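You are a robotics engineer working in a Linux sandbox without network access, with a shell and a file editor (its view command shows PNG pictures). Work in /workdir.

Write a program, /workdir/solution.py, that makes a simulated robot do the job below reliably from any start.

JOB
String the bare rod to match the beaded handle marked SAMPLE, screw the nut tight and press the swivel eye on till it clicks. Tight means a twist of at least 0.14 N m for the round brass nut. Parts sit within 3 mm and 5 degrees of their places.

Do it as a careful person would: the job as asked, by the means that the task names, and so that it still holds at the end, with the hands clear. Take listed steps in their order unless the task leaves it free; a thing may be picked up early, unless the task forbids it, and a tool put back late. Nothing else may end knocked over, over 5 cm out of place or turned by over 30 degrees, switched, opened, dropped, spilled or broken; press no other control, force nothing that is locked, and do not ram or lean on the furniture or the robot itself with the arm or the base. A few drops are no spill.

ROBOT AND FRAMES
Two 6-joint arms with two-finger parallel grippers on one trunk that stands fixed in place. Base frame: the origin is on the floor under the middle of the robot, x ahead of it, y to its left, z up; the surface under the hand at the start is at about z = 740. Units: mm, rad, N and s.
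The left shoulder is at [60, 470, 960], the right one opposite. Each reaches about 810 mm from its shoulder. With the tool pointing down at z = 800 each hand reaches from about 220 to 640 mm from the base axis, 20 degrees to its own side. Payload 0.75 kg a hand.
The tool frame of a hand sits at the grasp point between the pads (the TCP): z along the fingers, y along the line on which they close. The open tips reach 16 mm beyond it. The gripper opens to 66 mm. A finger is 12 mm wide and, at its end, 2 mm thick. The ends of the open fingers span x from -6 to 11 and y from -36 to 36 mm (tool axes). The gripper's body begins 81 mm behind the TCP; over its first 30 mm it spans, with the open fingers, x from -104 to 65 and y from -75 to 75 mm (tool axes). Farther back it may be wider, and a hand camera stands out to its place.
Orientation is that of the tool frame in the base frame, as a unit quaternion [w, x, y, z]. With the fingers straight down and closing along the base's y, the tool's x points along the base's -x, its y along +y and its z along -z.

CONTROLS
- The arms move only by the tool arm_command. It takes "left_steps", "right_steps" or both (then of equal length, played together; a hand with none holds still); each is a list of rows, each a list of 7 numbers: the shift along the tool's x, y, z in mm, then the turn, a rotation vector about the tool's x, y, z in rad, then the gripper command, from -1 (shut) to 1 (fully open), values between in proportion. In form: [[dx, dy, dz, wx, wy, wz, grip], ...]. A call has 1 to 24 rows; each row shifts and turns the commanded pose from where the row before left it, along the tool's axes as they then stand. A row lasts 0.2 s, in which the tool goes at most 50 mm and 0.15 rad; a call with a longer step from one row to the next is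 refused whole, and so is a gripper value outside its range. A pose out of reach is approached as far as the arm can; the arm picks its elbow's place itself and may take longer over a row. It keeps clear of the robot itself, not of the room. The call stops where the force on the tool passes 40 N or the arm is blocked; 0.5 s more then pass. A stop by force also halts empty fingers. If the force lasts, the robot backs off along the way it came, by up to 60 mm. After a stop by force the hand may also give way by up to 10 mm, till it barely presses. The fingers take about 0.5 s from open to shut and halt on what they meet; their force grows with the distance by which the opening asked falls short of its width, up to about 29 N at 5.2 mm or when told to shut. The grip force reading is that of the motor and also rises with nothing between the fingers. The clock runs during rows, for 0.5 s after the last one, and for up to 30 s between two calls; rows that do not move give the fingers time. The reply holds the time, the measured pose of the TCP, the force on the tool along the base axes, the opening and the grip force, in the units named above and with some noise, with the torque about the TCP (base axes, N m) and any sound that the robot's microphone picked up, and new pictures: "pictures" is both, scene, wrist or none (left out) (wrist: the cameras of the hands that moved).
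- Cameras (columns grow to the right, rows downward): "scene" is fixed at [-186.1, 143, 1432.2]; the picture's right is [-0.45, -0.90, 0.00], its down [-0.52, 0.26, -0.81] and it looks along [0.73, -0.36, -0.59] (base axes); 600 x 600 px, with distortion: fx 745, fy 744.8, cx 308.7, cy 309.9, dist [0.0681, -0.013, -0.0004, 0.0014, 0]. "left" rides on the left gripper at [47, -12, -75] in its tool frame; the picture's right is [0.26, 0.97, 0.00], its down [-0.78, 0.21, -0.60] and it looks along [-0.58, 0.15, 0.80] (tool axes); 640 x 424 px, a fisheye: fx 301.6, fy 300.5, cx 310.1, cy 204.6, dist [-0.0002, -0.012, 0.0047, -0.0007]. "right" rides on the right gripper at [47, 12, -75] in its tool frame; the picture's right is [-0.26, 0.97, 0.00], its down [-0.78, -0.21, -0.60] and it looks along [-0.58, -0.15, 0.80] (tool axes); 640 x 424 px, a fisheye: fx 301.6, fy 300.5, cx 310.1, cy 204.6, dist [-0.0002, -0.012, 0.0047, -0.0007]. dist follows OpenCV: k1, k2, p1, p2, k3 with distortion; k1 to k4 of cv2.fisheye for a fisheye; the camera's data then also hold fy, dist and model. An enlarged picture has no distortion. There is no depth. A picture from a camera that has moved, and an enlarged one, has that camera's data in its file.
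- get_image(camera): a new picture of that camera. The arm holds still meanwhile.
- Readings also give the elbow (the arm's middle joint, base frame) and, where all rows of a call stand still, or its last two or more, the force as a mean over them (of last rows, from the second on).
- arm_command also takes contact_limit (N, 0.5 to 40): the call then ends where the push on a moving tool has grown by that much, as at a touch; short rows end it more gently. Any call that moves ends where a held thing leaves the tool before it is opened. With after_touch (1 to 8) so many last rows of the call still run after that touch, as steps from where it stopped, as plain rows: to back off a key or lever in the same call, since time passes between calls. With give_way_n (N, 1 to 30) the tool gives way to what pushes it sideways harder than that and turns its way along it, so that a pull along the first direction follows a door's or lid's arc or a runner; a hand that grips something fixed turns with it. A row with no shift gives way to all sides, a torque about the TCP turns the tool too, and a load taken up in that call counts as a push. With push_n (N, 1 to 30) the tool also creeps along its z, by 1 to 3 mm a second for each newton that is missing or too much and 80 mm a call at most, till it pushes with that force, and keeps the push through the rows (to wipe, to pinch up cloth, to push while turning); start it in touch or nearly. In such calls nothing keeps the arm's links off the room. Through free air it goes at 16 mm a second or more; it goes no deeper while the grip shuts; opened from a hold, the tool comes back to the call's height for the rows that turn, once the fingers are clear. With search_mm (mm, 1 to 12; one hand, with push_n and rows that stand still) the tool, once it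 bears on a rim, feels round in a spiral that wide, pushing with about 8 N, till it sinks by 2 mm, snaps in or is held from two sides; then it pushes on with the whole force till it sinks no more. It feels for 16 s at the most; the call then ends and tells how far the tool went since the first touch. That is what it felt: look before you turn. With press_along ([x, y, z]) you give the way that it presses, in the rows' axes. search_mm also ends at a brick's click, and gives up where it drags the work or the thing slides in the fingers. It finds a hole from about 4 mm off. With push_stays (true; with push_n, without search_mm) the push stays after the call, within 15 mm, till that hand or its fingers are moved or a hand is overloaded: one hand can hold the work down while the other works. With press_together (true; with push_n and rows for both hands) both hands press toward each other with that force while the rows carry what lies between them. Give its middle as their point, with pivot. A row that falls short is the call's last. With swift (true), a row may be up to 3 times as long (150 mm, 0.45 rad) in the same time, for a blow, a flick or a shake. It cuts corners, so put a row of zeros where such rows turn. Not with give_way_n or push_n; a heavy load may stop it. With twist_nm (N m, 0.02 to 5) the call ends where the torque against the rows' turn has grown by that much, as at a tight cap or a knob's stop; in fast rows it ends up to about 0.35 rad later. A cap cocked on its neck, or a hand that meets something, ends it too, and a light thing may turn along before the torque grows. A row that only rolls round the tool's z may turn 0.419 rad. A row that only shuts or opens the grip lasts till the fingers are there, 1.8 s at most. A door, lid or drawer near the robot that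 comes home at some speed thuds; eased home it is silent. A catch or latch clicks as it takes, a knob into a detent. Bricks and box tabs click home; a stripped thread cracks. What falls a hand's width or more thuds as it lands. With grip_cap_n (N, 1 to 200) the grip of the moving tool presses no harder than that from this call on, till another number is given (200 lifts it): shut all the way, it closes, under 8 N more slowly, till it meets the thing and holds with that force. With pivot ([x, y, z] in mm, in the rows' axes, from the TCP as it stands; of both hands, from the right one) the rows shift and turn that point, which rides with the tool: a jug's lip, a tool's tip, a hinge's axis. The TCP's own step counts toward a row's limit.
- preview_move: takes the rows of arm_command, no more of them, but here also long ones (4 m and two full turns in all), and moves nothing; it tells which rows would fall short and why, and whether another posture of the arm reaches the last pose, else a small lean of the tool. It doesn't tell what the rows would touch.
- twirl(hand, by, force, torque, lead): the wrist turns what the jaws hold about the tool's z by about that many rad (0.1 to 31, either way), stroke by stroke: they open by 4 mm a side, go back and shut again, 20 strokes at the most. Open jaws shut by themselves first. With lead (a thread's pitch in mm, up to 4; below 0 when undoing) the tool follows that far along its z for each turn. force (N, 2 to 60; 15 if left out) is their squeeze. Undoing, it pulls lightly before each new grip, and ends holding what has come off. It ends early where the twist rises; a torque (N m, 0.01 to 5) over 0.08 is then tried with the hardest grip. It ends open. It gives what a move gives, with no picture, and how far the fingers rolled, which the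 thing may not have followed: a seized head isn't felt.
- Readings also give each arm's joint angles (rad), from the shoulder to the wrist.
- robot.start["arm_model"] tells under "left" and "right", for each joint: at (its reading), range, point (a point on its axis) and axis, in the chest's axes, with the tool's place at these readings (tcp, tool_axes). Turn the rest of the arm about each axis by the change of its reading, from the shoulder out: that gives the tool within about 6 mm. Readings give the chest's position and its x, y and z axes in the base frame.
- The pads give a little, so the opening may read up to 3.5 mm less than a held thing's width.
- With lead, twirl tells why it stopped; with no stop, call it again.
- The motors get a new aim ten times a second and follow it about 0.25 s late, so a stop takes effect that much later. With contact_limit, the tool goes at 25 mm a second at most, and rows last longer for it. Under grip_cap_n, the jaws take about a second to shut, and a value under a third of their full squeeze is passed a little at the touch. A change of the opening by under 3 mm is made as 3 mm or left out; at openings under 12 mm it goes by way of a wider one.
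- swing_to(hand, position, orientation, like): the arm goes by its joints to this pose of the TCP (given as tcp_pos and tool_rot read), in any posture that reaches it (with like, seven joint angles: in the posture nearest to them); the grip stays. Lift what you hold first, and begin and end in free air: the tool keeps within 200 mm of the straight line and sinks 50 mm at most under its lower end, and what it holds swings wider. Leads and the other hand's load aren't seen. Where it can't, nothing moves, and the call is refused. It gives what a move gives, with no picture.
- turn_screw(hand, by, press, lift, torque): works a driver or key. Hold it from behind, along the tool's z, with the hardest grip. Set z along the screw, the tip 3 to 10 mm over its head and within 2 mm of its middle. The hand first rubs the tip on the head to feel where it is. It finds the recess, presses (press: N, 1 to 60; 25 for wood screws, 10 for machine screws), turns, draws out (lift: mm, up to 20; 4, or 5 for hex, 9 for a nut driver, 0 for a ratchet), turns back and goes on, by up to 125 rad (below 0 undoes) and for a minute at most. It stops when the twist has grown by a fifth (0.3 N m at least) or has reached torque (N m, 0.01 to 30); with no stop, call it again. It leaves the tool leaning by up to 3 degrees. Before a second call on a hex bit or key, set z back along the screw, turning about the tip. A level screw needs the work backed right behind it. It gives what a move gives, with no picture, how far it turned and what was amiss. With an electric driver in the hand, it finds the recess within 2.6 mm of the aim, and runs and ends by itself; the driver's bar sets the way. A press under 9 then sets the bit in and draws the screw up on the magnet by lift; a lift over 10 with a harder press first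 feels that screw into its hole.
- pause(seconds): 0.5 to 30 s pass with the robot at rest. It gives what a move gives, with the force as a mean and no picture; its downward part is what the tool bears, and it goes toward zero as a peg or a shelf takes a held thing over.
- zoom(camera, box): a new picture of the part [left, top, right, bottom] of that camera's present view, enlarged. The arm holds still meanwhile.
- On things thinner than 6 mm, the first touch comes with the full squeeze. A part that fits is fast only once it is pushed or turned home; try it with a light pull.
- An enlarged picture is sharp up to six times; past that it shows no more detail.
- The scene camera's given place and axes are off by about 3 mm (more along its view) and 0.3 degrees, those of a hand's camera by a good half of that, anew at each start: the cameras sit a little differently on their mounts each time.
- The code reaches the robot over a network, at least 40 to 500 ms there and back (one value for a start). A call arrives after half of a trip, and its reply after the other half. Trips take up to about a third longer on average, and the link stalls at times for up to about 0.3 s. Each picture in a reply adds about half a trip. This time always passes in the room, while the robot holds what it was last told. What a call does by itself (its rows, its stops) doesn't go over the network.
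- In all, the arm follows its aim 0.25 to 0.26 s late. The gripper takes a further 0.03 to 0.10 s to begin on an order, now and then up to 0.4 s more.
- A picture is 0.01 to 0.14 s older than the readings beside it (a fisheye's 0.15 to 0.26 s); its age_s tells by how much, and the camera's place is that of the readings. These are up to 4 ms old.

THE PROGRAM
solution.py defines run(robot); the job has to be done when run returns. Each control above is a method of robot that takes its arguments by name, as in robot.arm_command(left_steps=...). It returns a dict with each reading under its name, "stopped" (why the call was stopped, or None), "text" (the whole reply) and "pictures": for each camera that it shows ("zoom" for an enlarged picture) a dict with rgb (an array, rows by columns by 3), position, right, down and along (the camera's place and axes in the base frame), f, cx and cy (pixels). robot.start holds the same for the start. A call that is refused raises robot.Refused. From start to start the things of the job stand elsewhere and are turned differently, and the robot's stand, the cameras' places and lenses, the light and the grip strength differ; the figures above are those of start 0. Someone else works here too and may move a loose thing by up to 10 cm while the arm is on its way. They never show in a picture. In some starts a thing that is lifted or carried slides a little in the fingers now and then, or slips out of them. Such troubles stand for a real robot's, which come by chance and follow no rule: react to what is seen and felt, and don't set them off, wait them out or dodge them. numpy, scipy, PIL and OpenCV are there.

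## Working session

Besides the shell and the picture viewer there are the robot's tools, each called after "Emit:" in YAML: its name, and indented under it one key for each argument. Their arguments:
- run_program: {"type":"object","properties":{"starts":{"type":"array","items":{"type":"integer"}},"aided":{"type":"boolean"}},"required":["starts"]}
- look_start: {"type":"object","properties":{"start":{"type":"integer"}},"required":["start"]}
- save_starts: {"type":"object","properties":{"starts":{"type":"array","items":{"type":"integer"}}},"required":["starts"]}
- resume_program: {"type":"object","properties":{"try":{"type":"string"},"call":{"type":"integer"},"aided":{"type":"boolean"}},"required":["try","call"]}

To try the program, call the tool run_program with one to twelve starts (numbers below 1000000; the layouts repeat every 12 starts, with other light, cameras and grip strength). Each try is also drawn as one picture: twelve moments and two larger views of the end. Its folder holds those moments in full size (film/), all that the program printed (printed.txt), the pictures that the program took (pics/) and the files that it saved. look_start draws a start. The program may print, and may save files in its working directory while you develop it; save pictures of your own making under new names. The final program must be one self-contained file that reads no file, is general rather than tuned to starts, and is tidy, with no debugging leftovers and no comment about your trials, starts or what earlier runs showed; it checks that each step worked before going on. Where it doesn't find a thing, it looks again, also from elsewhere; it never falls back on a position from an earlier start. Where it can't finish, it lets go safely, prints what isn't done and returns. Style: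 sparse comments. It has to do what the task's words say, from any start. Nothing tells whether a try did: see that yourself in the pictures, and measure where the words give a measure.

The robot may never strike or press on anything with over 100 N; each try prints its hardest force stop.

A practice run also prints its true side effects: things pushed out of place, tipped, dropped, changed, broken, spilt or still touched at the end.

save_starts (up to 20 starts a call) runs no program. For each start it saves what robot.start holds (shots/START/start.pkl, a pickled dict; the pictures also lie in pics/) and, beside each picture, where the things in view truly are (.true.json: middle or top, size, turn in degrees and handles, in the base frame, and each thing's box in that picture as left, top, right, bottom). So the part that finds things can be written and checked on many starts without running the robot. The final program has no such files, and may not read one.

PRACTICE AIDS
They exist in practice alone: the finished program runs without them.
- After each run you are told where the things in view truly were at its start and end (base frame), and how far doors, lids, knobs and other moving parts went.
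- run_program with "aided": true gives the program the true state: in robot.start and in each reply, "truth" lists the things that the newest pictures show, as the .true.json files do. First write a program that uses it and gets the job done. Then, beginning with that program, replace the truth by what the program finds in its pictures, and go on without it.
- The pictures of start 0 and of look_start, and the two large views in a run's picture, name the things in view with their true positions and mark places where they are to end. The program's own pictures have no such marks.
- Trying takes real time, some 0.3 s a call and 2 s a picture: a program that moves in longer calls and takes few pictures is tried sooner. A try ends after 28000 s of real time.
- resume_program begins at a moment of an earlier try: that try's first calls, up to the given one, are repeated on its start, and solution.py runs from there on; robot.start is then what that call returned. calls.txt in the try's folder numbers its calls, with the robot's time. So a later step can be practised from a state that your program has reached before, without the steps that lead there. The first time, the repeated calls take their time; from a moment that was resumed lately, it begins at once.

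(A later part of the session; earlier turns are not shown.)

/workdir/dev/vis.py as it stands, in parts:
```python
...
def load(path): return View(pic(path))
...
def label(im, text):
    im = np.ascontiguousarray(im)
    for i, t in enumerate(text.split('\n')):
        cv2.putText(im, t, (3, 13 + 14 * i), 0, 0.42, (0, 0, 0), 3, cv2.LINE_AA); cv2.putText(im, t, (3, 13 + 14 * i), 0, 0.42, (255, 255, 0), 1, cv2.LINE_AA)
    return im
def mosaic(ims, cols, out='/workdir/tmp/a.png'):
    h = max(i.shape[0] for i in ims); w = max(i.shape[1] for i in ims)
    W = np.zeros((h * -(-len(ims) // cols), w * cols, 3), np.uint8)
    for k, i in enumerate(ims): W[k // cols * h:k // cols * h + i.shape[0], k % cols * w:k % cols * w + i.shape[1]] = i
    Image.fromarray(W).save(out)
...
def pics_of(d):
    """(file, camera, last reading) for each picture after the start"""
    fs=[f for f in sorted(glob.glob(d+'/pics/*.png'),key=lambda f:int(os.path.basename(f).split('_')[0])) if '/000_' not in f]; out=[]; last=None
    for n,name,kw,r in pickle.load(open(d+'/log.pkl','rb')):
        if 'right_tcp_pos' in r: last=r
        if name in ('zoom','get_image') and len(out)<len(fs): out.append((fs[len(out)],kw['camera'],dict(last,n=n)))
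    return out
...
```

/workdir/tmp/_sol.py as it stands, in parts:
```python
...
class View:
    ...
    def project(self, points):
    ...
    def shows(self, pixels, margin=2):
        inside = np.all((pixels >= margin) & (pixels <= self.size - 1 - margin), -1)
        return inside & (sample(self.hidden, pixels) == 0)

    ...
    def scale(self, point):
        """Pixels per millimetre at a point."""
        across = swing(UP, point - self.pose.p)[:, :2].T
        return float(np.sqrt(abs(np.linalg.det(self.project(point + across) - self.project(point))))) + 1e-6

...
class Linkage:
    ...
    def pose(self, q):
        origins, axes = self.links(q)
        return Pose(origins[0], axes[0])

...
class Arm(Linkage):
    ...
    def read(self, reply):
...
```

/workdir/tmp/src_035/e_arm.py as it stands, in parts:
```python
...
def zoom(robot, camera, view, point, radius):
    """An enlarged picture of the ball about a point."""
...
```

View /workdir/tmp/a.png

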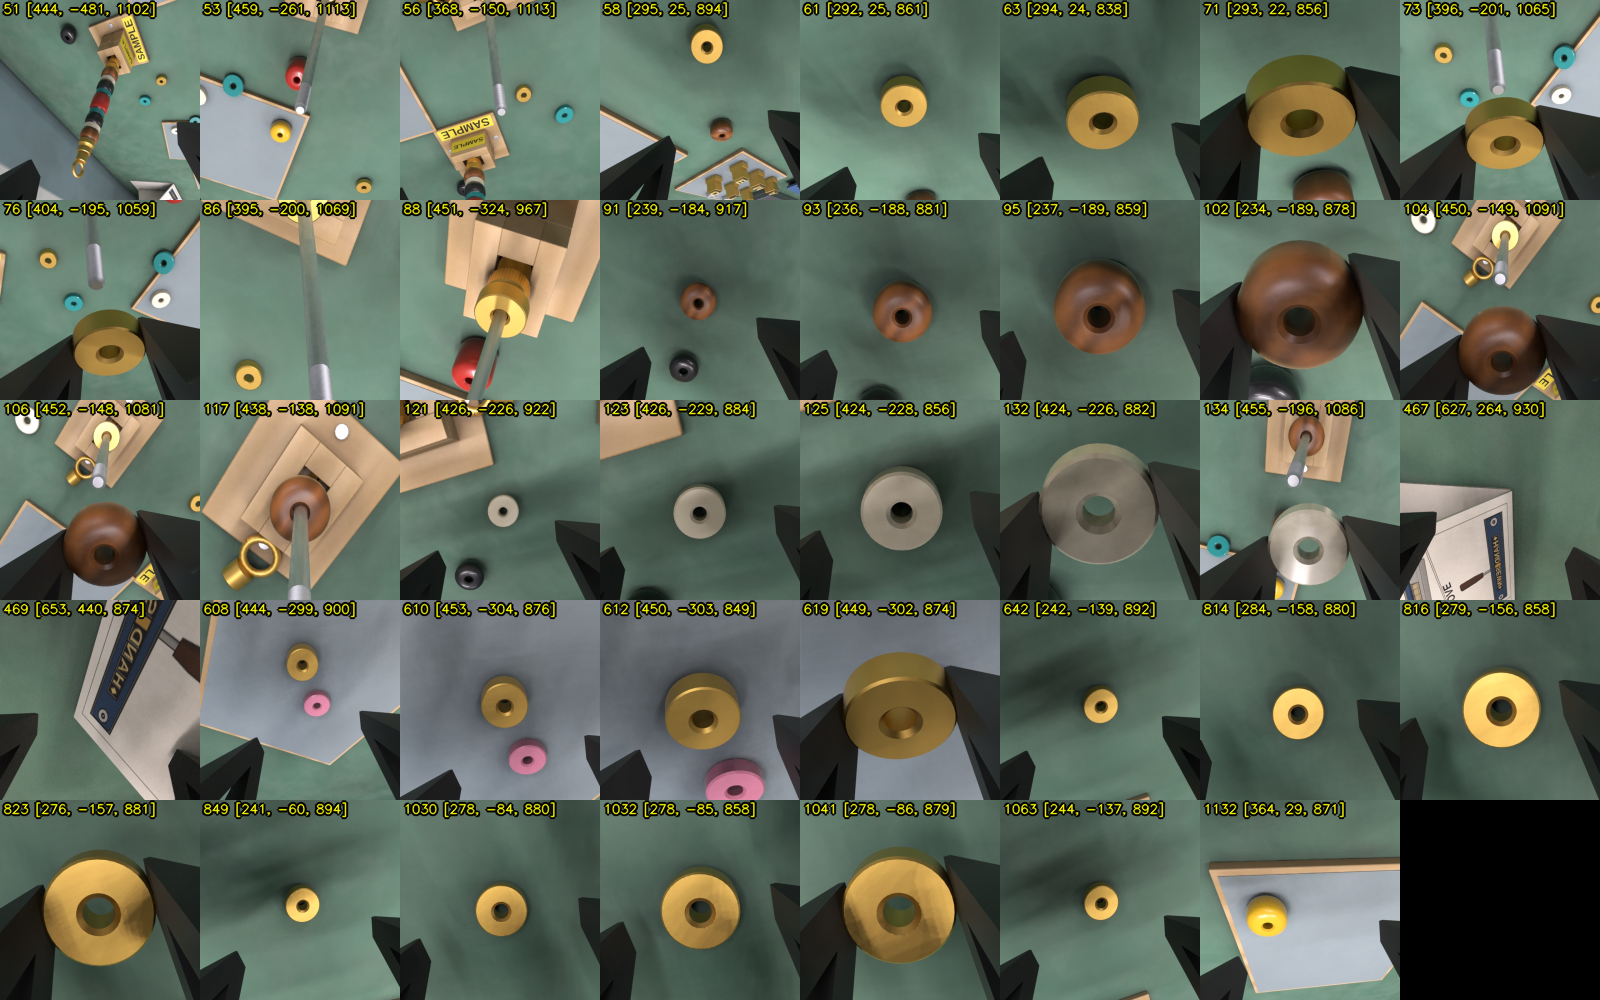

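```bash
cd /workdir && sed -n 140,225p src/c_shapes.py; cat shots/2/pics/*scene*.true.json | python3 -c "
import json,sys
for t in json.load(sys.stdin):
    if 'cup' in t['name']: print(t)"; cat src/d_kin.py
```

```text
SHAPES = {
    "bead": barrel(9.12),
    "long": barrel(15.1),
    "spacer": mirrored([(12.5, 3.2), (11.7, 4.0), (4.65, 4.0)]),
    "nut": mirrored([(10.0, 3.7), (9.2, 4.5), (4.0, 4.5)], sink=0.7),
    "cup": Turned([(4.65, -6), (8.5, -6), (12, -2), (12, 5.45), (11.45, 6), (4.65, 6)]),
    "eye": Eye(),
}
CUP_BASE = Wires(list(zip(circle(8.5, -6, 32)[0], np.roll(circle(8.5, -6, 32)[0], 1, 0))))
ROD_END = Turned([(3, -45), (3, -22), (3, -1), (2, 0), (0, 0)], sharp=(1, 3), bore=0)
CROWN = Stepped([(9.2, -19.5), (10, -18.7), (10, -11.3), (9.2, -10.5), (3, -10.5), (3, -1), (2, 0), (0, 0)],
                sharp=(1, 2, 3), bore=0)
PLATE, BLOCK, COLLAR = (40, 45, 8), (20, 26, 47.4), 55.0
STAND = Wires(rectangle(*PLATE) + rectangle(*BLOCK), 3)


def edge_heights(view, grid, normals, blur):
    """Height of the colour step along each row's normal at the pixels of that row."""
    gx, gy = view.slopes(grid, blur)
    nx, ny = normals[:, None, :1], normals[:, None, 1:]
    across, along = ((gx * nx + gy * ny) ** 2).sum(-1), ((gx * ny - gy * nx) ** 2).sum(-1)
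    return np.sqrt(np.maximum(across - 3 * along, 0))


def drawn(view, shape, pose):
    points, tangents, outer = shape.outline(pose.R.T @ (view.pose.p - pose.p))
    points = pose(points)
    pixels = view.project(points)
    normals = unit(view.project(points + 0.1 * tangents @ pose.R.T) - pixels)[:, ::-1] * [1, -1]
    return points, pixels, normals, outer


def match_edges(view, shape, pose, reach):
    """For each outline point: its place, the offset to the edge in the picture (mm), a weight, and the offset's slope."""
    points, pixels, normals, _ = drawn(view, shape, pose)
    scale = view.scale(pose.p)
    span = max(reach * scale, 2.0)
    offsets = np.linspace(-span, span, 15)
    height = edge_heights(view, pixels[:, None] + normals[:, None] * offsets[:, None], normals, span / 7)
    left, mid, right = height[:, :-2], height[:, 1:-1], height[:, 2:]
    merit = mid / (mid + 12) * ((mid >= left) & (mid > right)) * np.exp(-(offsets[1:-1] / span) ** 2)
    pick = np.arange(len(points)), merit.argmax(1)
    bend = np.maximum(2 * mid[pick] - left[pick] - right[pick], 1e-6)
    shift = offsets[1:-1][pick[1]] + np.clip((right[pick] - left[pick]) / (2 * bend), -0.5, 0.5) * span / 7
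    weight = mid[pick] ** 2 / (mid[pick] ** 2 + 36) * (merit[pick] > 0) * view.shows(pixels)
    slope = np.einsum("kij,ij->ik", view.project(points + 0.1 * np.eye(3)[:, None]) - pixels, normals) / (0.1 * scale)
    return points, shift / scale, weight, slope


def fit(view, shape, pose, reaches=(3, 2, 1.4, 1, 0.7, 0.5, 0.35, 0.35), depth_slack=20.0, turn_slack=0.3):
    """Moves a shape's pose until its outline lies on the picture's edges."""
    start = pose
    sight = unit(pose.p - view.pose.p)
    for reach in reaches:
        points, offset, weight, slope = match_edges(view, shape, pose, reach)
        axes = pose.R[:, :shape.free_turns]
        J = np.hstack([slope, np.cross(points - pose.p, slope) @ axes])
        noise = max(reach, 2 / view.scale(pose.p)) / 4
        prior = np.diag([1e-3] * 3 + [turn_slack ** -2] * shape.free_turns)
        prior[:3, :3] += np.outer(sight, sight) / depth_slack ** 2
        gone = np.concatenate([pose.p - start.p, cv2.Rodrigues(pose.R @ start.R.T)[0].ravel() @ axes])
        step = np.zeros(len(gone))
        for wide in (3, 1.5, 1):
            w = weight / (1 + ((offset - J @ step) / (wide * noise)) ** 2) ** 2 / (3 * noise) ** 2
            step = np.linalg.solve(J.T * w @ J + prior, J.T * w @ offset - prior @ gone)
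        pose = Pose(pose.p + step[:3], turn(axes @ step[3:]) @ pose.R)
    return pose


def support(view, shape, pose):
    """The share of a shape's outline that lies on edges, as far as the picture shows it."""
    tolerance = max(0.15, 0.8 / view.scale(pose.p))
    _, offset, weight, _ = match_edges(view, shape, pose, 3 * tolerance)
    _, pixels, _, outer = drawn(view, shape, pose)
    worth = np.where(outer, 1.0, 0.5)
    met = weight * np.exp(-0.5 * (offset / tolerance) ** 2)
    return float(worth @ met / max(worth @ view.shows(pixels), worth.sum() / 2))


# ---------------------------------------------------------------- kinematics

ENDS = np.array([4.0, 0.0, 16.0])


def about(axis, a):
    c, s = np.cos(a), np.sin(a)
    i, j = (axis + 1) % 3, (axis + 2) % 3
    R = np.zeros(np.shape(a) + (3, 3))
    R[..., axis, axis], R[..., i, i], R[..., j, j], R[..., j, i], R[..., i, j] = 1, c, c, s, -s
    return R


def leaning(azimuth, lean, roll=0.0):
    """Tool axes with the fingers down and leaning out toward an azimuth; unrolled, the camera trails."""
    return about(Z, azimuth) @ about(Y, np.pi - lean) @ about(Z, roll)


class Linkage:
    """Joints: waist, upper arm from upright, elbow bend, forearm roll, wrist pitch, wrist roll."""

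    def __init__(self, model, chest):
        point = np.array(model["point"])
        self.shoulder = point[1] + chest
        self.upper, self.fore = norm(point[3] - point[1]), norm(point[5] - point[3])
        self.hand = norm(model["tcp"] - point[5])
        kink = model["at"][3] - angle(point[3] - point[1], point[5] - point[3])
        side = np.sign(model["axis"][0][2])
        self.index = [0, 1, 3, 4, 5, 6]
        self.sign, self.zero = np.array([side, 1, 1, side, 1, side]), np.array([0, kink, -kink, 0, 0, 0])
        self.limits = np.sort(np.array(model["range"])[self.index].T * self.sign + self.zero, axis=0)
        self.limits[0, 2], self.limits[0, 4] = 0.05, 0.25
        self.limits[:, [1, 5]] += (0.03, 0.12), (-0.03, -0.12)

    def azimuth(self, point):
        return float(np.arctan2(point[1] - self.shoulder[1], point[0] - self.shoulder[0]))

    def distance(self, point):
        return norm(np.asarray(point)[:2] - self.shoulder[:2])

    def links(self, q):
        """Origins and axes of the tool, the wrist link and the lower and upper forearm."""
        q = np.moveaxis(np.asarray(q), -1, 0)
        waist = about(Z, q[0])
        elbow = self.shoulder + self.upper * (waist @ about(Y, q[1]))[..., Z]
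        upper = waist @ about(Y, q[1] + q[2])
        wrist = elbow + self.fore * upper[..., Z]
        lower = upper @ about(Z, q[3])
        link = lower @ about(Y, q[4])
        return (wrist + self.hand * link[..., Z], wrist, wrist, elbow), (link @ about(Z, q[5]), link, lower, upper)

    def pose(self, q):
        origins, axes = self.links(q)
        return Pose(origins[0], axes[0])

    def jacobian(self, q, point):
        """Shift (rows 0-2) and turn (rows 3-5) per radian of each joint, for a point that rides with the tool."""
        (_, wrist, _, elbow), (_, link, _, upper) = self.links(q)
        axes = np.array([UP, upper[:, Y], upper[:, Y], upper[:, Z], link[:, Y], link[:, Z]])
        return np.hstack([np.cross(axes, point - np.array([self.shoulder] * 2 + [elbow] + [wrist] * 3)), axes]).T

    def joints(self, pose):
        """Joint angles for a pose, or for many at once; beyond reach, the elbow's bend is below zero."""
        x, y, z = np.moveaxis(pose.p - self.hand * pose.z - self.shoulder, -1, 0)
        cosine = (x * x + y * y + z * z - self.upper ** 2 - self.fore ** 2) / (2 * self.upper * self.fore)
        bend, waist = np.arccos(np.clip(cosine, -1, 1)), np.arctan2(y, x)
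        lift = np.arctan2(np.hypot(x, y), z) - np.arctan2(self.fore * np.sin(bend), self.upper + self.fore * np.cos(bend))
        W = np.einsum("...ki,...kj->ij...", about(Z, waist) @ about(Y, lift + bend), pose.R)
        return np.stack([waist, lift, bend - np.maximum(cosine - 1, 0), np.arctan2(W[1, 2], W[0, 2]),
                         np.arccos(np.clip(W[2, 2], -1, 1)), np.arctan2(W[2, 1], -W[2, 0])], -1)

    def ease(self, q):
        """How far (rad) postures are from the joint limits and from a straight wrist or elbow."""
        return np.minimum(q - self.limits[0], self.limits[1] - q).min(-1)

    def in_reach(self, pose):
        """The pose, leaning out about the fingers' ends as far as the reach asks for."""
        ends = pose(ENDS)
        leans = (pose.turned(turn(lean * heading(self.azimuth(ends) - np.pi / 2)), ends)
                 for lean in np.arange(0, 0.6, 0.01))
        return next((leant for leant in leans if self.joints(leant)[2] > 0.4), pose)

    def upright(self, point, roll, local=ENDS):
        """The pose with the fingers down that has a point of the tool at a place."""
        return self.in_reach(Pose(point, leaning(self.azimuth(point), 0, roll)) @ Pose(-np.array(local)))


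def body_boxes(opening, camera_side):
    """Boxes around the arm, as (link, x0, x1, y0, y1, z0, z1); the first FINGER_BOXES are the fingers' ends."""
    half = opening / 2
    fingers = [(0, -0.8 - 0.35 * (16 - z0), 8.8 + 0.23 * (16 - z0),
                *sorted((s * half, s * (half + 1.8 + 0.4 * (16 - z0)))), z0, z1)
               for z0, z1 in ((13, 16), (8, 13), (0, 8), (-14, 0), (-32, -14)) for s in (1, -1)]
    roots = [(0, -27, 28, *sorted((s * half, s * (half + 28))), -81, -32) for s in (1, -1)]
    return np.array(fingers + roots + [
        (0, -20, 20, -75, 75, -106, -81), (0, -28, 28, -50, 50, -106, -81), (0, -36, 36, -22, 22, -106, -81),
        (0, -25, 25, -32, 32, -135, -106), (0, 20, 66, *sorted((-2 * camera_side, 25 * camera_side)), -95, -70),
        (0, -106, -60, -23, 23, -150, -98), (0, -60, -25, -20, 20, -140, -112), (1, -26, 26, -30, 30, -15, 66),
        (2, -20, 20, -36, 36, -100, 15), (3, -18, 18, -20, 20, 0, 200), (3, -25, 25, -52, 52, -20, 60)])


FINGER_BOXES = 10
CORNERS = np.array(list(product((-1, 1), repeat=3)))
FINGER = np.array([(x, y, z) for z, xs, ys in ((16.3, (-1.2, 9.2), (-0.4, 2.2)), (-45, (-22, 24), (0, 26)))
                   for x in xs for y in ys])

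Traceback (most recent call last):
  File "<string>", line 4, in <module>
    if 'cup' in t['name']: print(t)
                ~^^^^^^^^
TypeError: string indices must be integers, not 'str'
```

```bash
cd /workdir && cat > tmp/t66.py <<'E'
exec(open('dev/vis.py').read())
ims=[]
for d in ['runs/033_start62','runs/032_start50','runs/033_start60','runs/033_start61','runs/033_start63','runs/033_start64']:
    P={r['n']:f for f,c,r in pics_of(d)}
    L=open(d+'/trace.txt').read().splitlines()
    for i,l in enumerate(L):
        if l.startswith('== fetch brass cup'):
            ins=[x for x in L[i:i+25] if x.startswith('  inspect')][2:3]+[x for x in L[i:i+25] if x.startswith('  load')][:1]+[x for x in L[i:i+45] if x.startswith('  spot')][:1]
            print(d,l, [x[:110] for x in ins[:1]])
            for x in ins:
                n=int(x.split()[1]); ims.append(label(cv2.resize(np.asarray(Image.open(P[n]).convert('RGB')),(200,200),interpolation=cv2.INTER_AREA),f"{d[-2:]} {n}"))
mosaic(ims[:36],6)
E
OMP_NUM_THREADS=1 timeout 300 python3 tmp/t66.py
```

```text
runs/033_start62 == fetch brass cup [347.    77.63 748.77] 0.79 call 39 t 182.7 ['  inspect 45 brass cup 0.89 [346.41  76.8  746.33] [-0.21 -0.41 -0.16] 0.45']
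runs/033_start62 == fetch brass cup [ 457.16 -437.51  752.04] 0.81 call 334 t 686.1 ['  inspect 340 brass cup 0.92 [ 455.4  -438.75  753.72] [-0.54  0.17 -0.2 ] 179.51']
runs/032_start50 == fetch brass cup [341.79  76.08 748.87] 0.65 call 39 t 119.4 ['  inspect 45 brass cup 0.89 [340.41  75.4  746.28] [-0.1  -0.61 -0.02] 0.35']
runs/032_start50 == fetch brass cup [ 454.48 -441.63  750.81] 0.91 call 328 t 590.5 ['  inspect 334 brass cup 0.92 [ 451.14 -438.73  753.44] [ 0.28  0.39 -0.32] 179.55']
runs/033_start60 == fetch brass cup [ 641.24 -273.29  749.86] 0.81 call 34 t 134.4 ['  inspect 42 brass cup 0.88 [ 643.02 -276.22  745.46] [-0.05  0.07 -1.13] 0.09']
runs/033_start60 == fetch brass cup [ 450.65 -530.48  754.23] 0.83 call 351 t 788.5 ['  inspect 357 brass cup 0.88 [ 454.02 -531.49  754.39] [0.22 0.24 0.22] 179.62']
runs/033_start61 == fetch brass cup [ 619.42 -149.08  746.26] 0.64 call 36 t 114.6 []
runs/033_start61 == fetch brass cup [275.98 140.87 748.49] 0.72 call 119 t 365.2 ['  inspect 125 brass cup 0.94 [274.71 139.26 746.16] [-0.06  0.12 -0.37] 0.15']
runs/033_start61 == fetch brass cup [ 389.22 -346.78  752.39] 0.83 call 438 t 881.6 ['  inspect 444 brass cup 0.94 [ 390.32 -346.48  752.57] [-0.05  0.29  0.2 ] 179.67']
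runs/033_start63 == fetch brass cup [316.09  -3.9  749.22] 0.76 call 37 t 138.8 ['  inspect 43 brass cup 0.81 [311.73  -2.83 750.89] [-0.05 -0.03  0.02] 50.34']
runs/033_start63 == fetch brass cup [ 456.24 -427.66  754.53] 0.89 call 351 t 648.7 ['  inspect 357 brass cup 0.92 [ 456.87 -427.36  756.28] [0.01 0.04 0.45] 179.89']
runs/033_start64 == fetch brass cup [566.39  69.37 749.49] 0.81 call 38 t 124.9 ['  inspect 47 brass cup 0.91 [562.6   62.8  756.49] [ 0.03  0.2  -0.4 ] 0.38']
runs/033_start64 == fetch brass cup [306.16 -49.58 748.12] 0.9 call 62 t 164.7 ['  inspect 71 brass cup 0.91 [304.65 -46.75 746.48] [-0.24  0.09  0.27] 0.05']
runs/033_start64 == fetch brass cup [ 446.24 -327.37  750.56] 0.92 call 461 t 787.0 ['  inspect 467 brass cup 0.94 [ 443.12 -326.54  753.2 ] [-0.02 -0.06 -0.03] 179.92']
```

View /workdir/tmp/a.png

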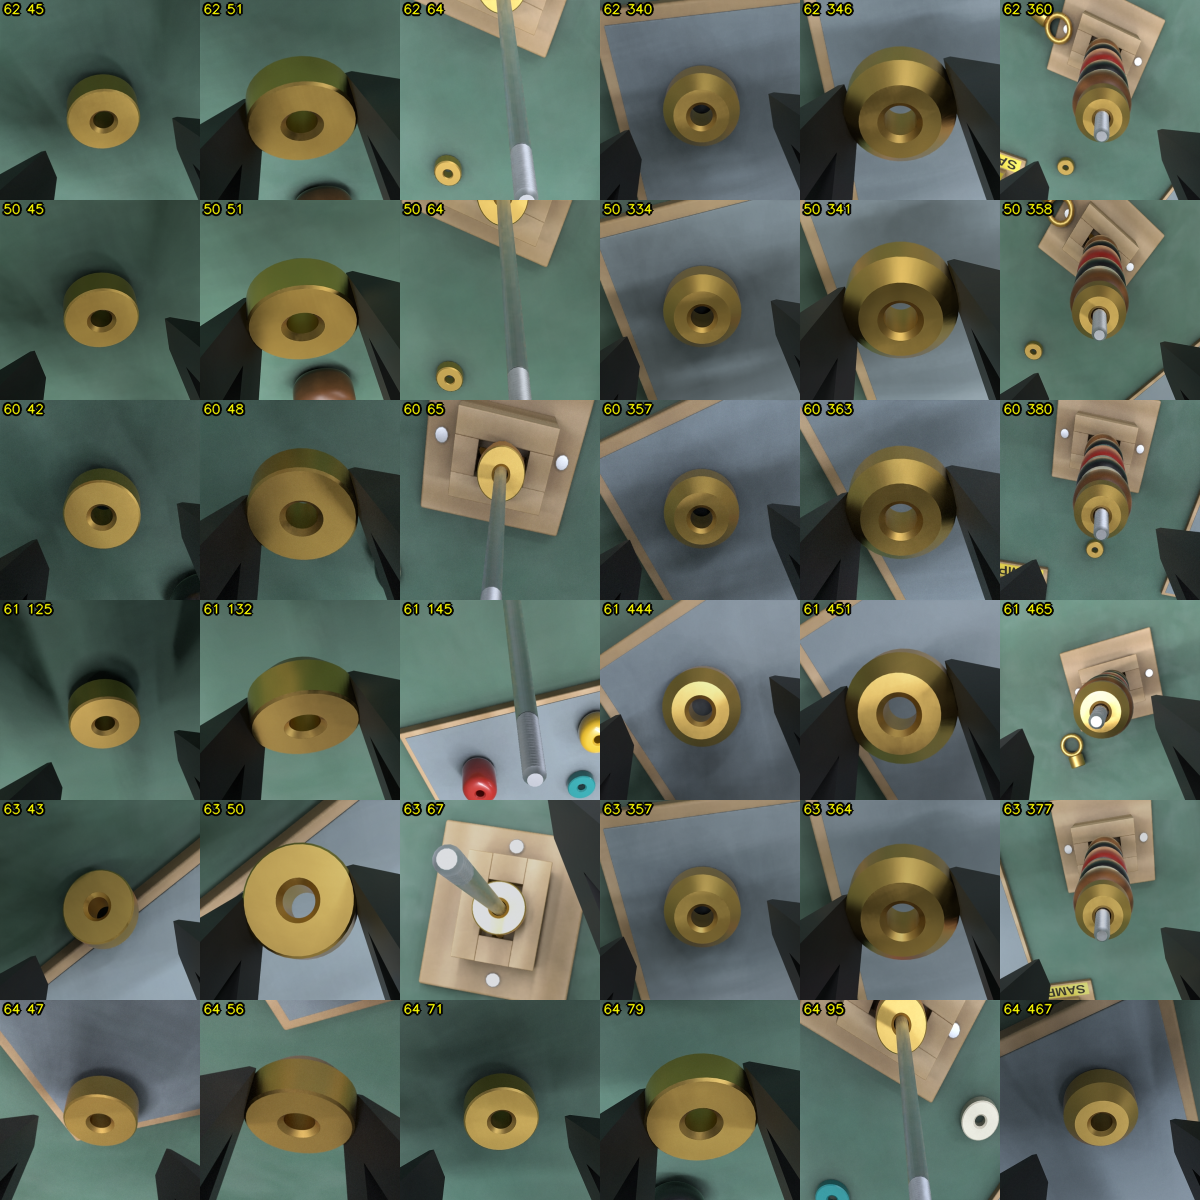

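```bash
cd /workdir && cat > tmp/t67.py <<'E'
exec(open('dev/vis.py').read())
d='runs/035_start86'
fs=sorted(glob.glob(d+'/pics/*zoom.png'),key=lambda f:int(os.path.basename(f).split('_')[0]))
num=lambda f:int(os.path.basename(f).split('_')[0])
ims=[]; p0=np.array([456,-410,754.])
for f in fs:
    if num(f)>470: break
    v=load(f)
    if v.shows(v.project(p0),-10*v.scale(p0)) and (p0-v.pose.p)@v.pose.z>0:
        r=int(90*v.scale(p0)); im=cv2.getRectSubPix(cv2.copyMakeBorder(v.rgb,1,1,1,1,0),(2*r,2*r),tuple(map(float,v.project(p0))))
        ims.append(label(cv2.resize(im,(266,266),interpolation=cv2.INTER_AREA),f"{num(f)} {v.pose.p.round().astype(int).tolist()}"))
print(len(ims)); mosaic(ims[:18],6)
E
OMP_NUM_THREADS=1 timeout 300 python3 tmp/t67.py; cat src/e_arm.py; cat dev/rec.py; ls dev
```

```text
21
# ---------------------------------------------------------------- arms

class Setback(Exception):
    """A step failed in a way that is worth another attempt."""


class Mark:
    """A fixed point that a hand camera has seen, with what was known of it beforehand."""

    def __init__(self, point, doubt):
        self.prior, self.doubt = np.array(point, float), np.ones(3) * doubt
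        self.p = self.prior.copy()


def between(a, b, share):
    return Pose(a.p + share * (b.p - a.p), a.R @ turn(share * turn_of(a.R.T @ b.R)))


def zoom(robot, camera, view, point, radius):
    """An enlarged picture of the ball about a point."""
    rim = view.project(point + circle(radius, 0, 12)[0] @ swing(UP, point - view.pose.p).T)
    half = float(np.clip(np.ptp(rim, axis=0).max() / 2, 45, view.size.min() / 2 - 1))
    middle = np.clip((rim.min(0) + rim.max(0)) / 2, half, view.size - half)
    box = [int(v) for v in (*(middle - half), *(middle + half))]
    return View(robot.zoom(camera=camera, box=box)["pictures"]["zoom"])


class Arm(Linkage):
    """An arm with its true geometry as learnt from its camera; `motors` is the geometry of readings and commands."""

    def __init__(self, robot, name):
        build = robot.start["arm_model"][name], np.array(robot.start["chest position"])
        super().__init__(*build)
        self.motors = Linkage(*build)
        self.robot, self.name = robot, name
        self.offset = np.zeros(6)
        self.sightings, self.plumbs, self.heard = [], [], []
        # Friction: how far (rad) the aim has to lead each joint when it moves backward and forward.
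        self.drag = np.array([[-1, -30, -10, -3, -6, -3], [3, -2, -2, 3, 3, 3]]) * 1e-3
        self.forward = np.zeros(6, int)
        self.read(robot.start)
        self.aim, self.aim_known = self.reading, False
        self.jaws = 66.0
        self.load = None
        self.lens = robot.start["pictures"][name]
        self.told_mount = self.mount = self.told.inverse() @ View(self.lens).pose
        self.mount_score = 0.0
        self.find_camera(View(self.lens, self.mount))

    def read(self, reply):
        w, x, y, z = reply[self.name + "_tool_rot"]
        self.told = Pose(reply[self.name + "_tcp_pos"], Rotation.from_quat([x, y, z, w]).as_matrix())
        q = np.array(reply[self.name + "_joint angles"])[self.index] * self.sign + self.zero
        pose, weight = self.motors.pose(q), np.repeat([0.01, 1.0], 3)
        J = self.motors.jacobian(q, pose.p) * weight[:, None]
        miss = np.concatenate([self.told.p - pose.p, turn_of(self.told.R @ pose.R.T)]) * weight
        self.reading = q + np.linalg.solve(J.T @ J + np.eye(6), J.T @ miss)
        self.force = np.array(reply[self.name + "_wrist_force"])
        self.opening = reply[self.name + "_opening"]
        self.heard += [line for line in reply.get("text", "").splitlines() if line.startswith("heard")]
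        return reply

    @property
    def q(self):
        return self.reading + self.offset

    @property
    def tool(self):
        return self.pose(self.q)

    @property
    def borne(self):
        """Whether the hand rests on something."""
        return self.force[Z] > 11

    def boxes(self, q, opening):
        """Middles, axes and half sizes of the boxes around the arm."""
        table = body_boxes(opening, np.sign(self.mount.p[Y]))
        origins, axes = self.links(q)
        link, low, high = table[:, 0].astype(int), table[:, 1::2], table[:, 2::2]
        axes = np.stack(axes, -3)[..., link, :, :]
        return np.stack(origins, -2)[..., link, :] + (axes @ ((low + high) / 2)[..., None])[..., 0], axes, (high - low) / 2

    def gaps(self, postures, opening, balls):
        """For each posture and box, the gap to the nearest ball (x, y, z, radius) and the lowest corner's height."""
        middles, axes, halves = self.boxes(np.array(postures), opening)
        lowest = middles[..., Z] - (abs(axes[..., Z, :]) * halves).sum(-1)
        gaps = np.full(lowest.shape, 60.0)
        for k in range(len(postures)):
            near = balls[balls[:, Z] + balls[:, 3] > lowest[k].min() - 40]
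            if len(near):
                outside = np.maximum(abs((near[:, :3] - middles[k][:, None]) @ axes[k]) - halves[:, None], 0)
                gaps[k] = (np.sqrt((outside ** 2).sum(-1)) - near[:, 3]).min(1)
        return gaps, lowest

    # -- moving

    def lead(self, q):
        return self.drag[self.forward, range(6)] * self.load_share(q)

    def load_share(self, q):
        return np.array([1, max(self.distance(self.pose(q).p), 250) / 500, 1, 1, 1, 1])

    def send(self, aims, **options):
        """Leads the motors' aim through these postures, a row or more for each."""
        poses, ends = [self.motors.pose(self.aim)], [self.aim]
        for aim in aims:
            step = poses[-1].inverse() @ self.motors.pose(aim)
            count = int(max(norm(step.p) / 45, norm(turn_of(step.R)) / 0.135)) + 1
            ends += list(np.linspace(ends[-1], aim, count + 1)[1:])
            poses += [self.motors.pose(q) for q in ends[-count:]]
        steps = [a.inverse() @ b for a, b in zip(poses, poses[1:])]
        rows = [[float(v) for v in (*s.p, *turn_of(s.R), self.jaws / 33 - 1)] for s in steps]
        for first in range(0, len(rows), 24):
            reply = self.read(self.robot.arm_command(**{self.name + "_steps": rows[first:first + 24]}, **options))
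            self.aim = ends[min(first + 24, len(rows))]
            if reply["stopped"] or "out of reach" in reply["text"]:
                self.aim, self.aim_known = self.reading, False
                raise Setback(f"the {self.name} arm was stopped: {reply['stopped'] or 'out of reach'}")
            if self.load and self.opening < 4:
                raise Setback(f"the {self.load} has slipped out")

    def take_aim(self):
        """Rows are relative, so after a stop the aim is set anew, where the arm stands."""
        if not self.aim_known:
            self.aim = self.reading + self.drag.mean(0) * self.load_share(self.q)
            pose, like = self.motors.pose(self.aim), np.zeros(7)
            like[self.index] = (self.aim - self.zero) * self.sign
            x, y, z, w = Rotation.from_matrix(pose.R).as_quat().tolist()
            self.read(self.robot.swing_to(hand=self.name, position=pose.p.tolist(), orientation=[w, x, y, z],
                                          like=like.tolist()))
            self.aim_known = True

    def follow(self, postures, rest=1, learn=0.5, **options):
        aims, last = [], self.q
        for q in postures:
            moves = abs(q - last) > 0.002
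            self.forward, last = np.where(moves, q > last, self.forward), np.where(moves, q, last)
            aims.append(q - self.offset + self.lead(q))
        self.send(aims + aims[-1:] * rest, **options)
        if not self.borne:
            miss = np.clip(postures[-1] - self.q, -0.012, 0.012)
            self.drag[self.forward, range(6)] += learn * miss / self.load_share(self.q)

    def line(self, pose, pace=10.0, **options):
        """Moves the tool straight, by `pace` mm a row."""
        start = self.tool
        count = int(max(norm(pose.p - start.p), 150 * norm(turn_of(start.R.T @ pose.R))) / pace) + 1
        postures = [self.joints(between(start, pose, (i + 1) / count)) for i in range(count)]
        if self.ease(postures).min() < -0.04:
            raise Setback(f"the {self.name} arm can't go there")
        self.follow(postures, **options)

    def settle(self, pose, point=ENDS, across=0.8, along=1.0, pace=5.0, tries=5):
        """Moves until a point of the tool is where this pose puts it, within tolerances in plan and in height."""
        for _ in range(tries):
            self.line(pose, pace)
            miss = self.tool(point) - pose(point)
            dbg('   settle', miss, self.force)
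            if norm(miss[:2]) < across and abs(miss[Z]) < along or self.borne and miss[Z] > 0:
                break
        return miss

    def set_jaws(self, opening, force=200):
        self.jaws = min(opening, 66.0)
        self.send([self.aim], grip_cap_n=force)

    def let_go(self):
        self.load = None
        self.set_jaws(max(self.opening, 15) + 16)

    def holds(self, shape):
        return -4.5 < self.opening - 2 * shape.radius < 1.5

    def roll(self, to, pace=0.4, **options):
        """Rolls the wrist alone; returns why it was stopped, if it was."""
        by = to - self.aim[5]
        count = int(abs(by) / pace) + 1
        rows = [[0, 0, 0, 0, 0, step, self.jaws / 33 - 1] for step in [float(by / count)] * count + [0]]
        stopped = self.read(self.robot.arm_command(**{self.name + "_steps": rows}, **options))["stopped"]
        self.aim, self.aim_known = (self.reading, False) if stopped else (np.r_[self.aim[:5], to], self.aim_known)
        return stopped

    # -- seeing

    @property
    def camera(self):
        return View(self.lens, self.tool @ self.mount)

    @property
    def fingers(self):
        return [self.tool((FINGER + [0, self.opening / 2, 0]) * [1, side, 1]) for side in (1, -1)]

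    @property
    def burden(self):
        return [(self.tool @ self.load.pose)(1.04 * body) for body in self.load.shape.bodies]

    def look(self, point, radius):
        camera = self.camera
        view = zoom(self.robot, self.name, camera, point, radius)
        view.pose = camera.pose @ Pose(np.zeros(3), (self.told @ self.told_mount).R.T @ view.pose.R)
        return view.hiding(self.fingers)

    def find_camera(self, view):
        """Learns where the camera sits from the fingertips in a view whose pose is given in the tool's frame."""
        edges = finger_edges(self.opening)
        seen = fit(view, edges, Pose(np.zeros(3)), (6, 5, 4, 3, 2, 1.5, 1, 0.7, 0.5), turn_slack=0.002)
        score = support(view, edges, seen)
        dbg('camera', self.name, view.pose.p - seen.p - self.told_mount.p, score)
        if score > max(self.mount_score - 0.1, 0.5):
            self.mount, self.mount_score = Pose(view.pose.p - seen.p, self.mount.R), score

    def sight(self, mark, point, depth_doubt):
        """Notes that the camera now sees a mark at this point."""
        local = self.tool.inverse()(point)
        along = unit(local - self.mount.p)
        across = 0.4 + norm(local - self.mount.p) / 300
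        weight = (np.eye(3) - np.outer(along, along)) / across + np.outer(along, along) / np.hypot(across, depth_doubt)
        self.sightings = self.sightings[-70:] + [(mark, self.reading, local, weight)]

    def plumb(self, direction, doubt):
        """Notes that something upright now seems to stand in this direction."""
        self.plumbs = self.plumbs[-50:] + [(self.reading, self.tool.R.T @ direction, doubt)]

    def calibrate(self):
        """Fits the joints' offsets and the shoulder's place to all notes; returns how that moves what was just seen."""
        before = self.tool
        marks = list(dict.fromkeys(sighting[0] for sighting in self.sightings))
        firm = np.concatenate([[0.02, 0.015, 0.015, 0.05, 0.05, 0.05, 6, 6, 6]] + [m.doubt for m in marks]) ** -2.0
        for _ in range(6):
            gone = np.concatenate([self.offset, self.shoulder - self.motors.shoulder] + [m.p - m.prior for m in marks])
            held = firm / np.maximum(1, gone ** 2 * firm / 9)
            H, g = np.diag(held), held * gone
            terms = []
            for mark, reading, local, weight in self.sightings:
                tool, first = self.pose(reading + self.offset), 9 + 3 * marks.index(mark)
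                J = np.hstack([self.jacobian(reading + self.offset, tool(local))[:3], np.eye(3), -np.eye(3)])
                terms.append(([*range(9), *range(first, first + 3)], weight @ tool.R.T @ J,
                              weight @ tool.R.T @ (tool(local) - mark.p)))
            for reading, local, doubt in self.plumbs:
                seen = self.pose(reading + self.offset).R @ local
                J = np.cross(self.jacobian(reading + self.offset, self.shoulder)[3:].T, seen).T
                terms.append((list(range(6)), J[:2] / doubt, seen[:2] / doubt))
            for index, J, miss in terms:
                trust = 1 / (1 + miss @ miss / 9) ** 0.75
                H[np.ix_(index, index)] += trust * J.T @ J
                g[index] += trust * J.T @ miss
            step = -np.linalg.solve(H, g)
            self.offset, self.shoulder = self.offset + step[:6], self.shoulder + step[6:9]
            for mark, shift in zip(marks, step[9:].reshape(-1, 3)):
                mark.p = mark.p + shift
            if abs(step[:6]).max() < 1e-3:
                break
        return self.tool @ before.inverse()




import pickle as _pickle, time as _time, traceback as _tb
np.set_printoptions(precision=2, suppress=True, linewidth=200)
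_LOG = open('trace.txt', 'w')
def dbg(*a):
    print(*[round(float(v), 2) if isinstance(v, (float, np.floating)) else v for v in a], file=_LOG, flush=True)
class Rec:
    def __init__(s, robot):
        s._r = robot; s.start = robot.start; s.Refused = robot.Refused; s.n = 0; s.truth = robot.start.get('truth')
        s.log = [(0, 'start', {}, s._strip(robot.start))]; s.t = 0
    def _strip(s, r):
        d = {k: v for k, v in r.items() if k != 'pictures'}
        d['pictures'] = {c: {k: v for k, v in p.items() if k != 'rgb'} for c, p in (r.get('pictures') or {}).items()}
        return d
    def __getattr__(s, name):
        def call(**kw):
            s.n += 1
            try: r = getattr(s._r, name)(**kw)
            except s.Refused as e:
                dbg('  #', s.n, name, 'REFUSED', e); raise
            s.log.append((s.n, name, kw, s._strip(r))); s.t = r.get('t', s.t)
            if r.get('truth'): s.truth = r['truth']
            extra = [l for l in r['text'].split('\n') if not l.startswith(('left_', 'right_', 't:', 'chest', 'stops so far')) and 'times; it has' not in l and l != 'taken' and 'joints allow' not in l]
            if extra: dbg('  #', s.n, name, *extra)
            return r
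        return call
def save(job):
    r = job.robot; keep = [(a.robot, a.lens) for a in job.arms]; job.robot = None
    for a in job.arms: a.robot = None; a.lens = dict(a.lens, rgb=np.zeros((1, 1, 3), 'uint8'))
    class P(_pickle.Pickler):
        def persistent_id(s, o): return o.__name__ if isinstance(o, type) and globals().get(o.__name__) is o and o.__module__ == Pose.__module__ else None
    with open(f'job{REC.n}.pkl', 'wb') as f: P(f).dump(job)
    job.robot = r
    for a, k in zip(job.arms, keep): a.robot, a.lens = k
def restore(path, robot):
    class U(_pickle.Unpickler):
        def persistent_load(s, n): return globals()[n]
    job = U(open(path, 'rb')).load(); job.robot = robot
    for a in job.arms: a.robot = robot; a.lens['rgb'] = np.zeros((424, 640, 3), 'uint8')
    return job
_run = run
def run(robot):
    global REC
    REC = Rec(robot); t = _time.time()
    try: _run(REC)
    except Exception:
        dbg(_tb.format_exc()); raise
    finally:
        dbg('real', _time.time() - t, 'cpu', _time.process_time()); _pickle.dump(REC.log, open('log.pkl', 'wb'))
aid.py
base0.py
e1.py
e2.py
e3.py
e4.py
e5.py
e6.py
e7.py
e8.py
e9.py
ed.py
final.py
rec.py
tr.py
vis.py
```

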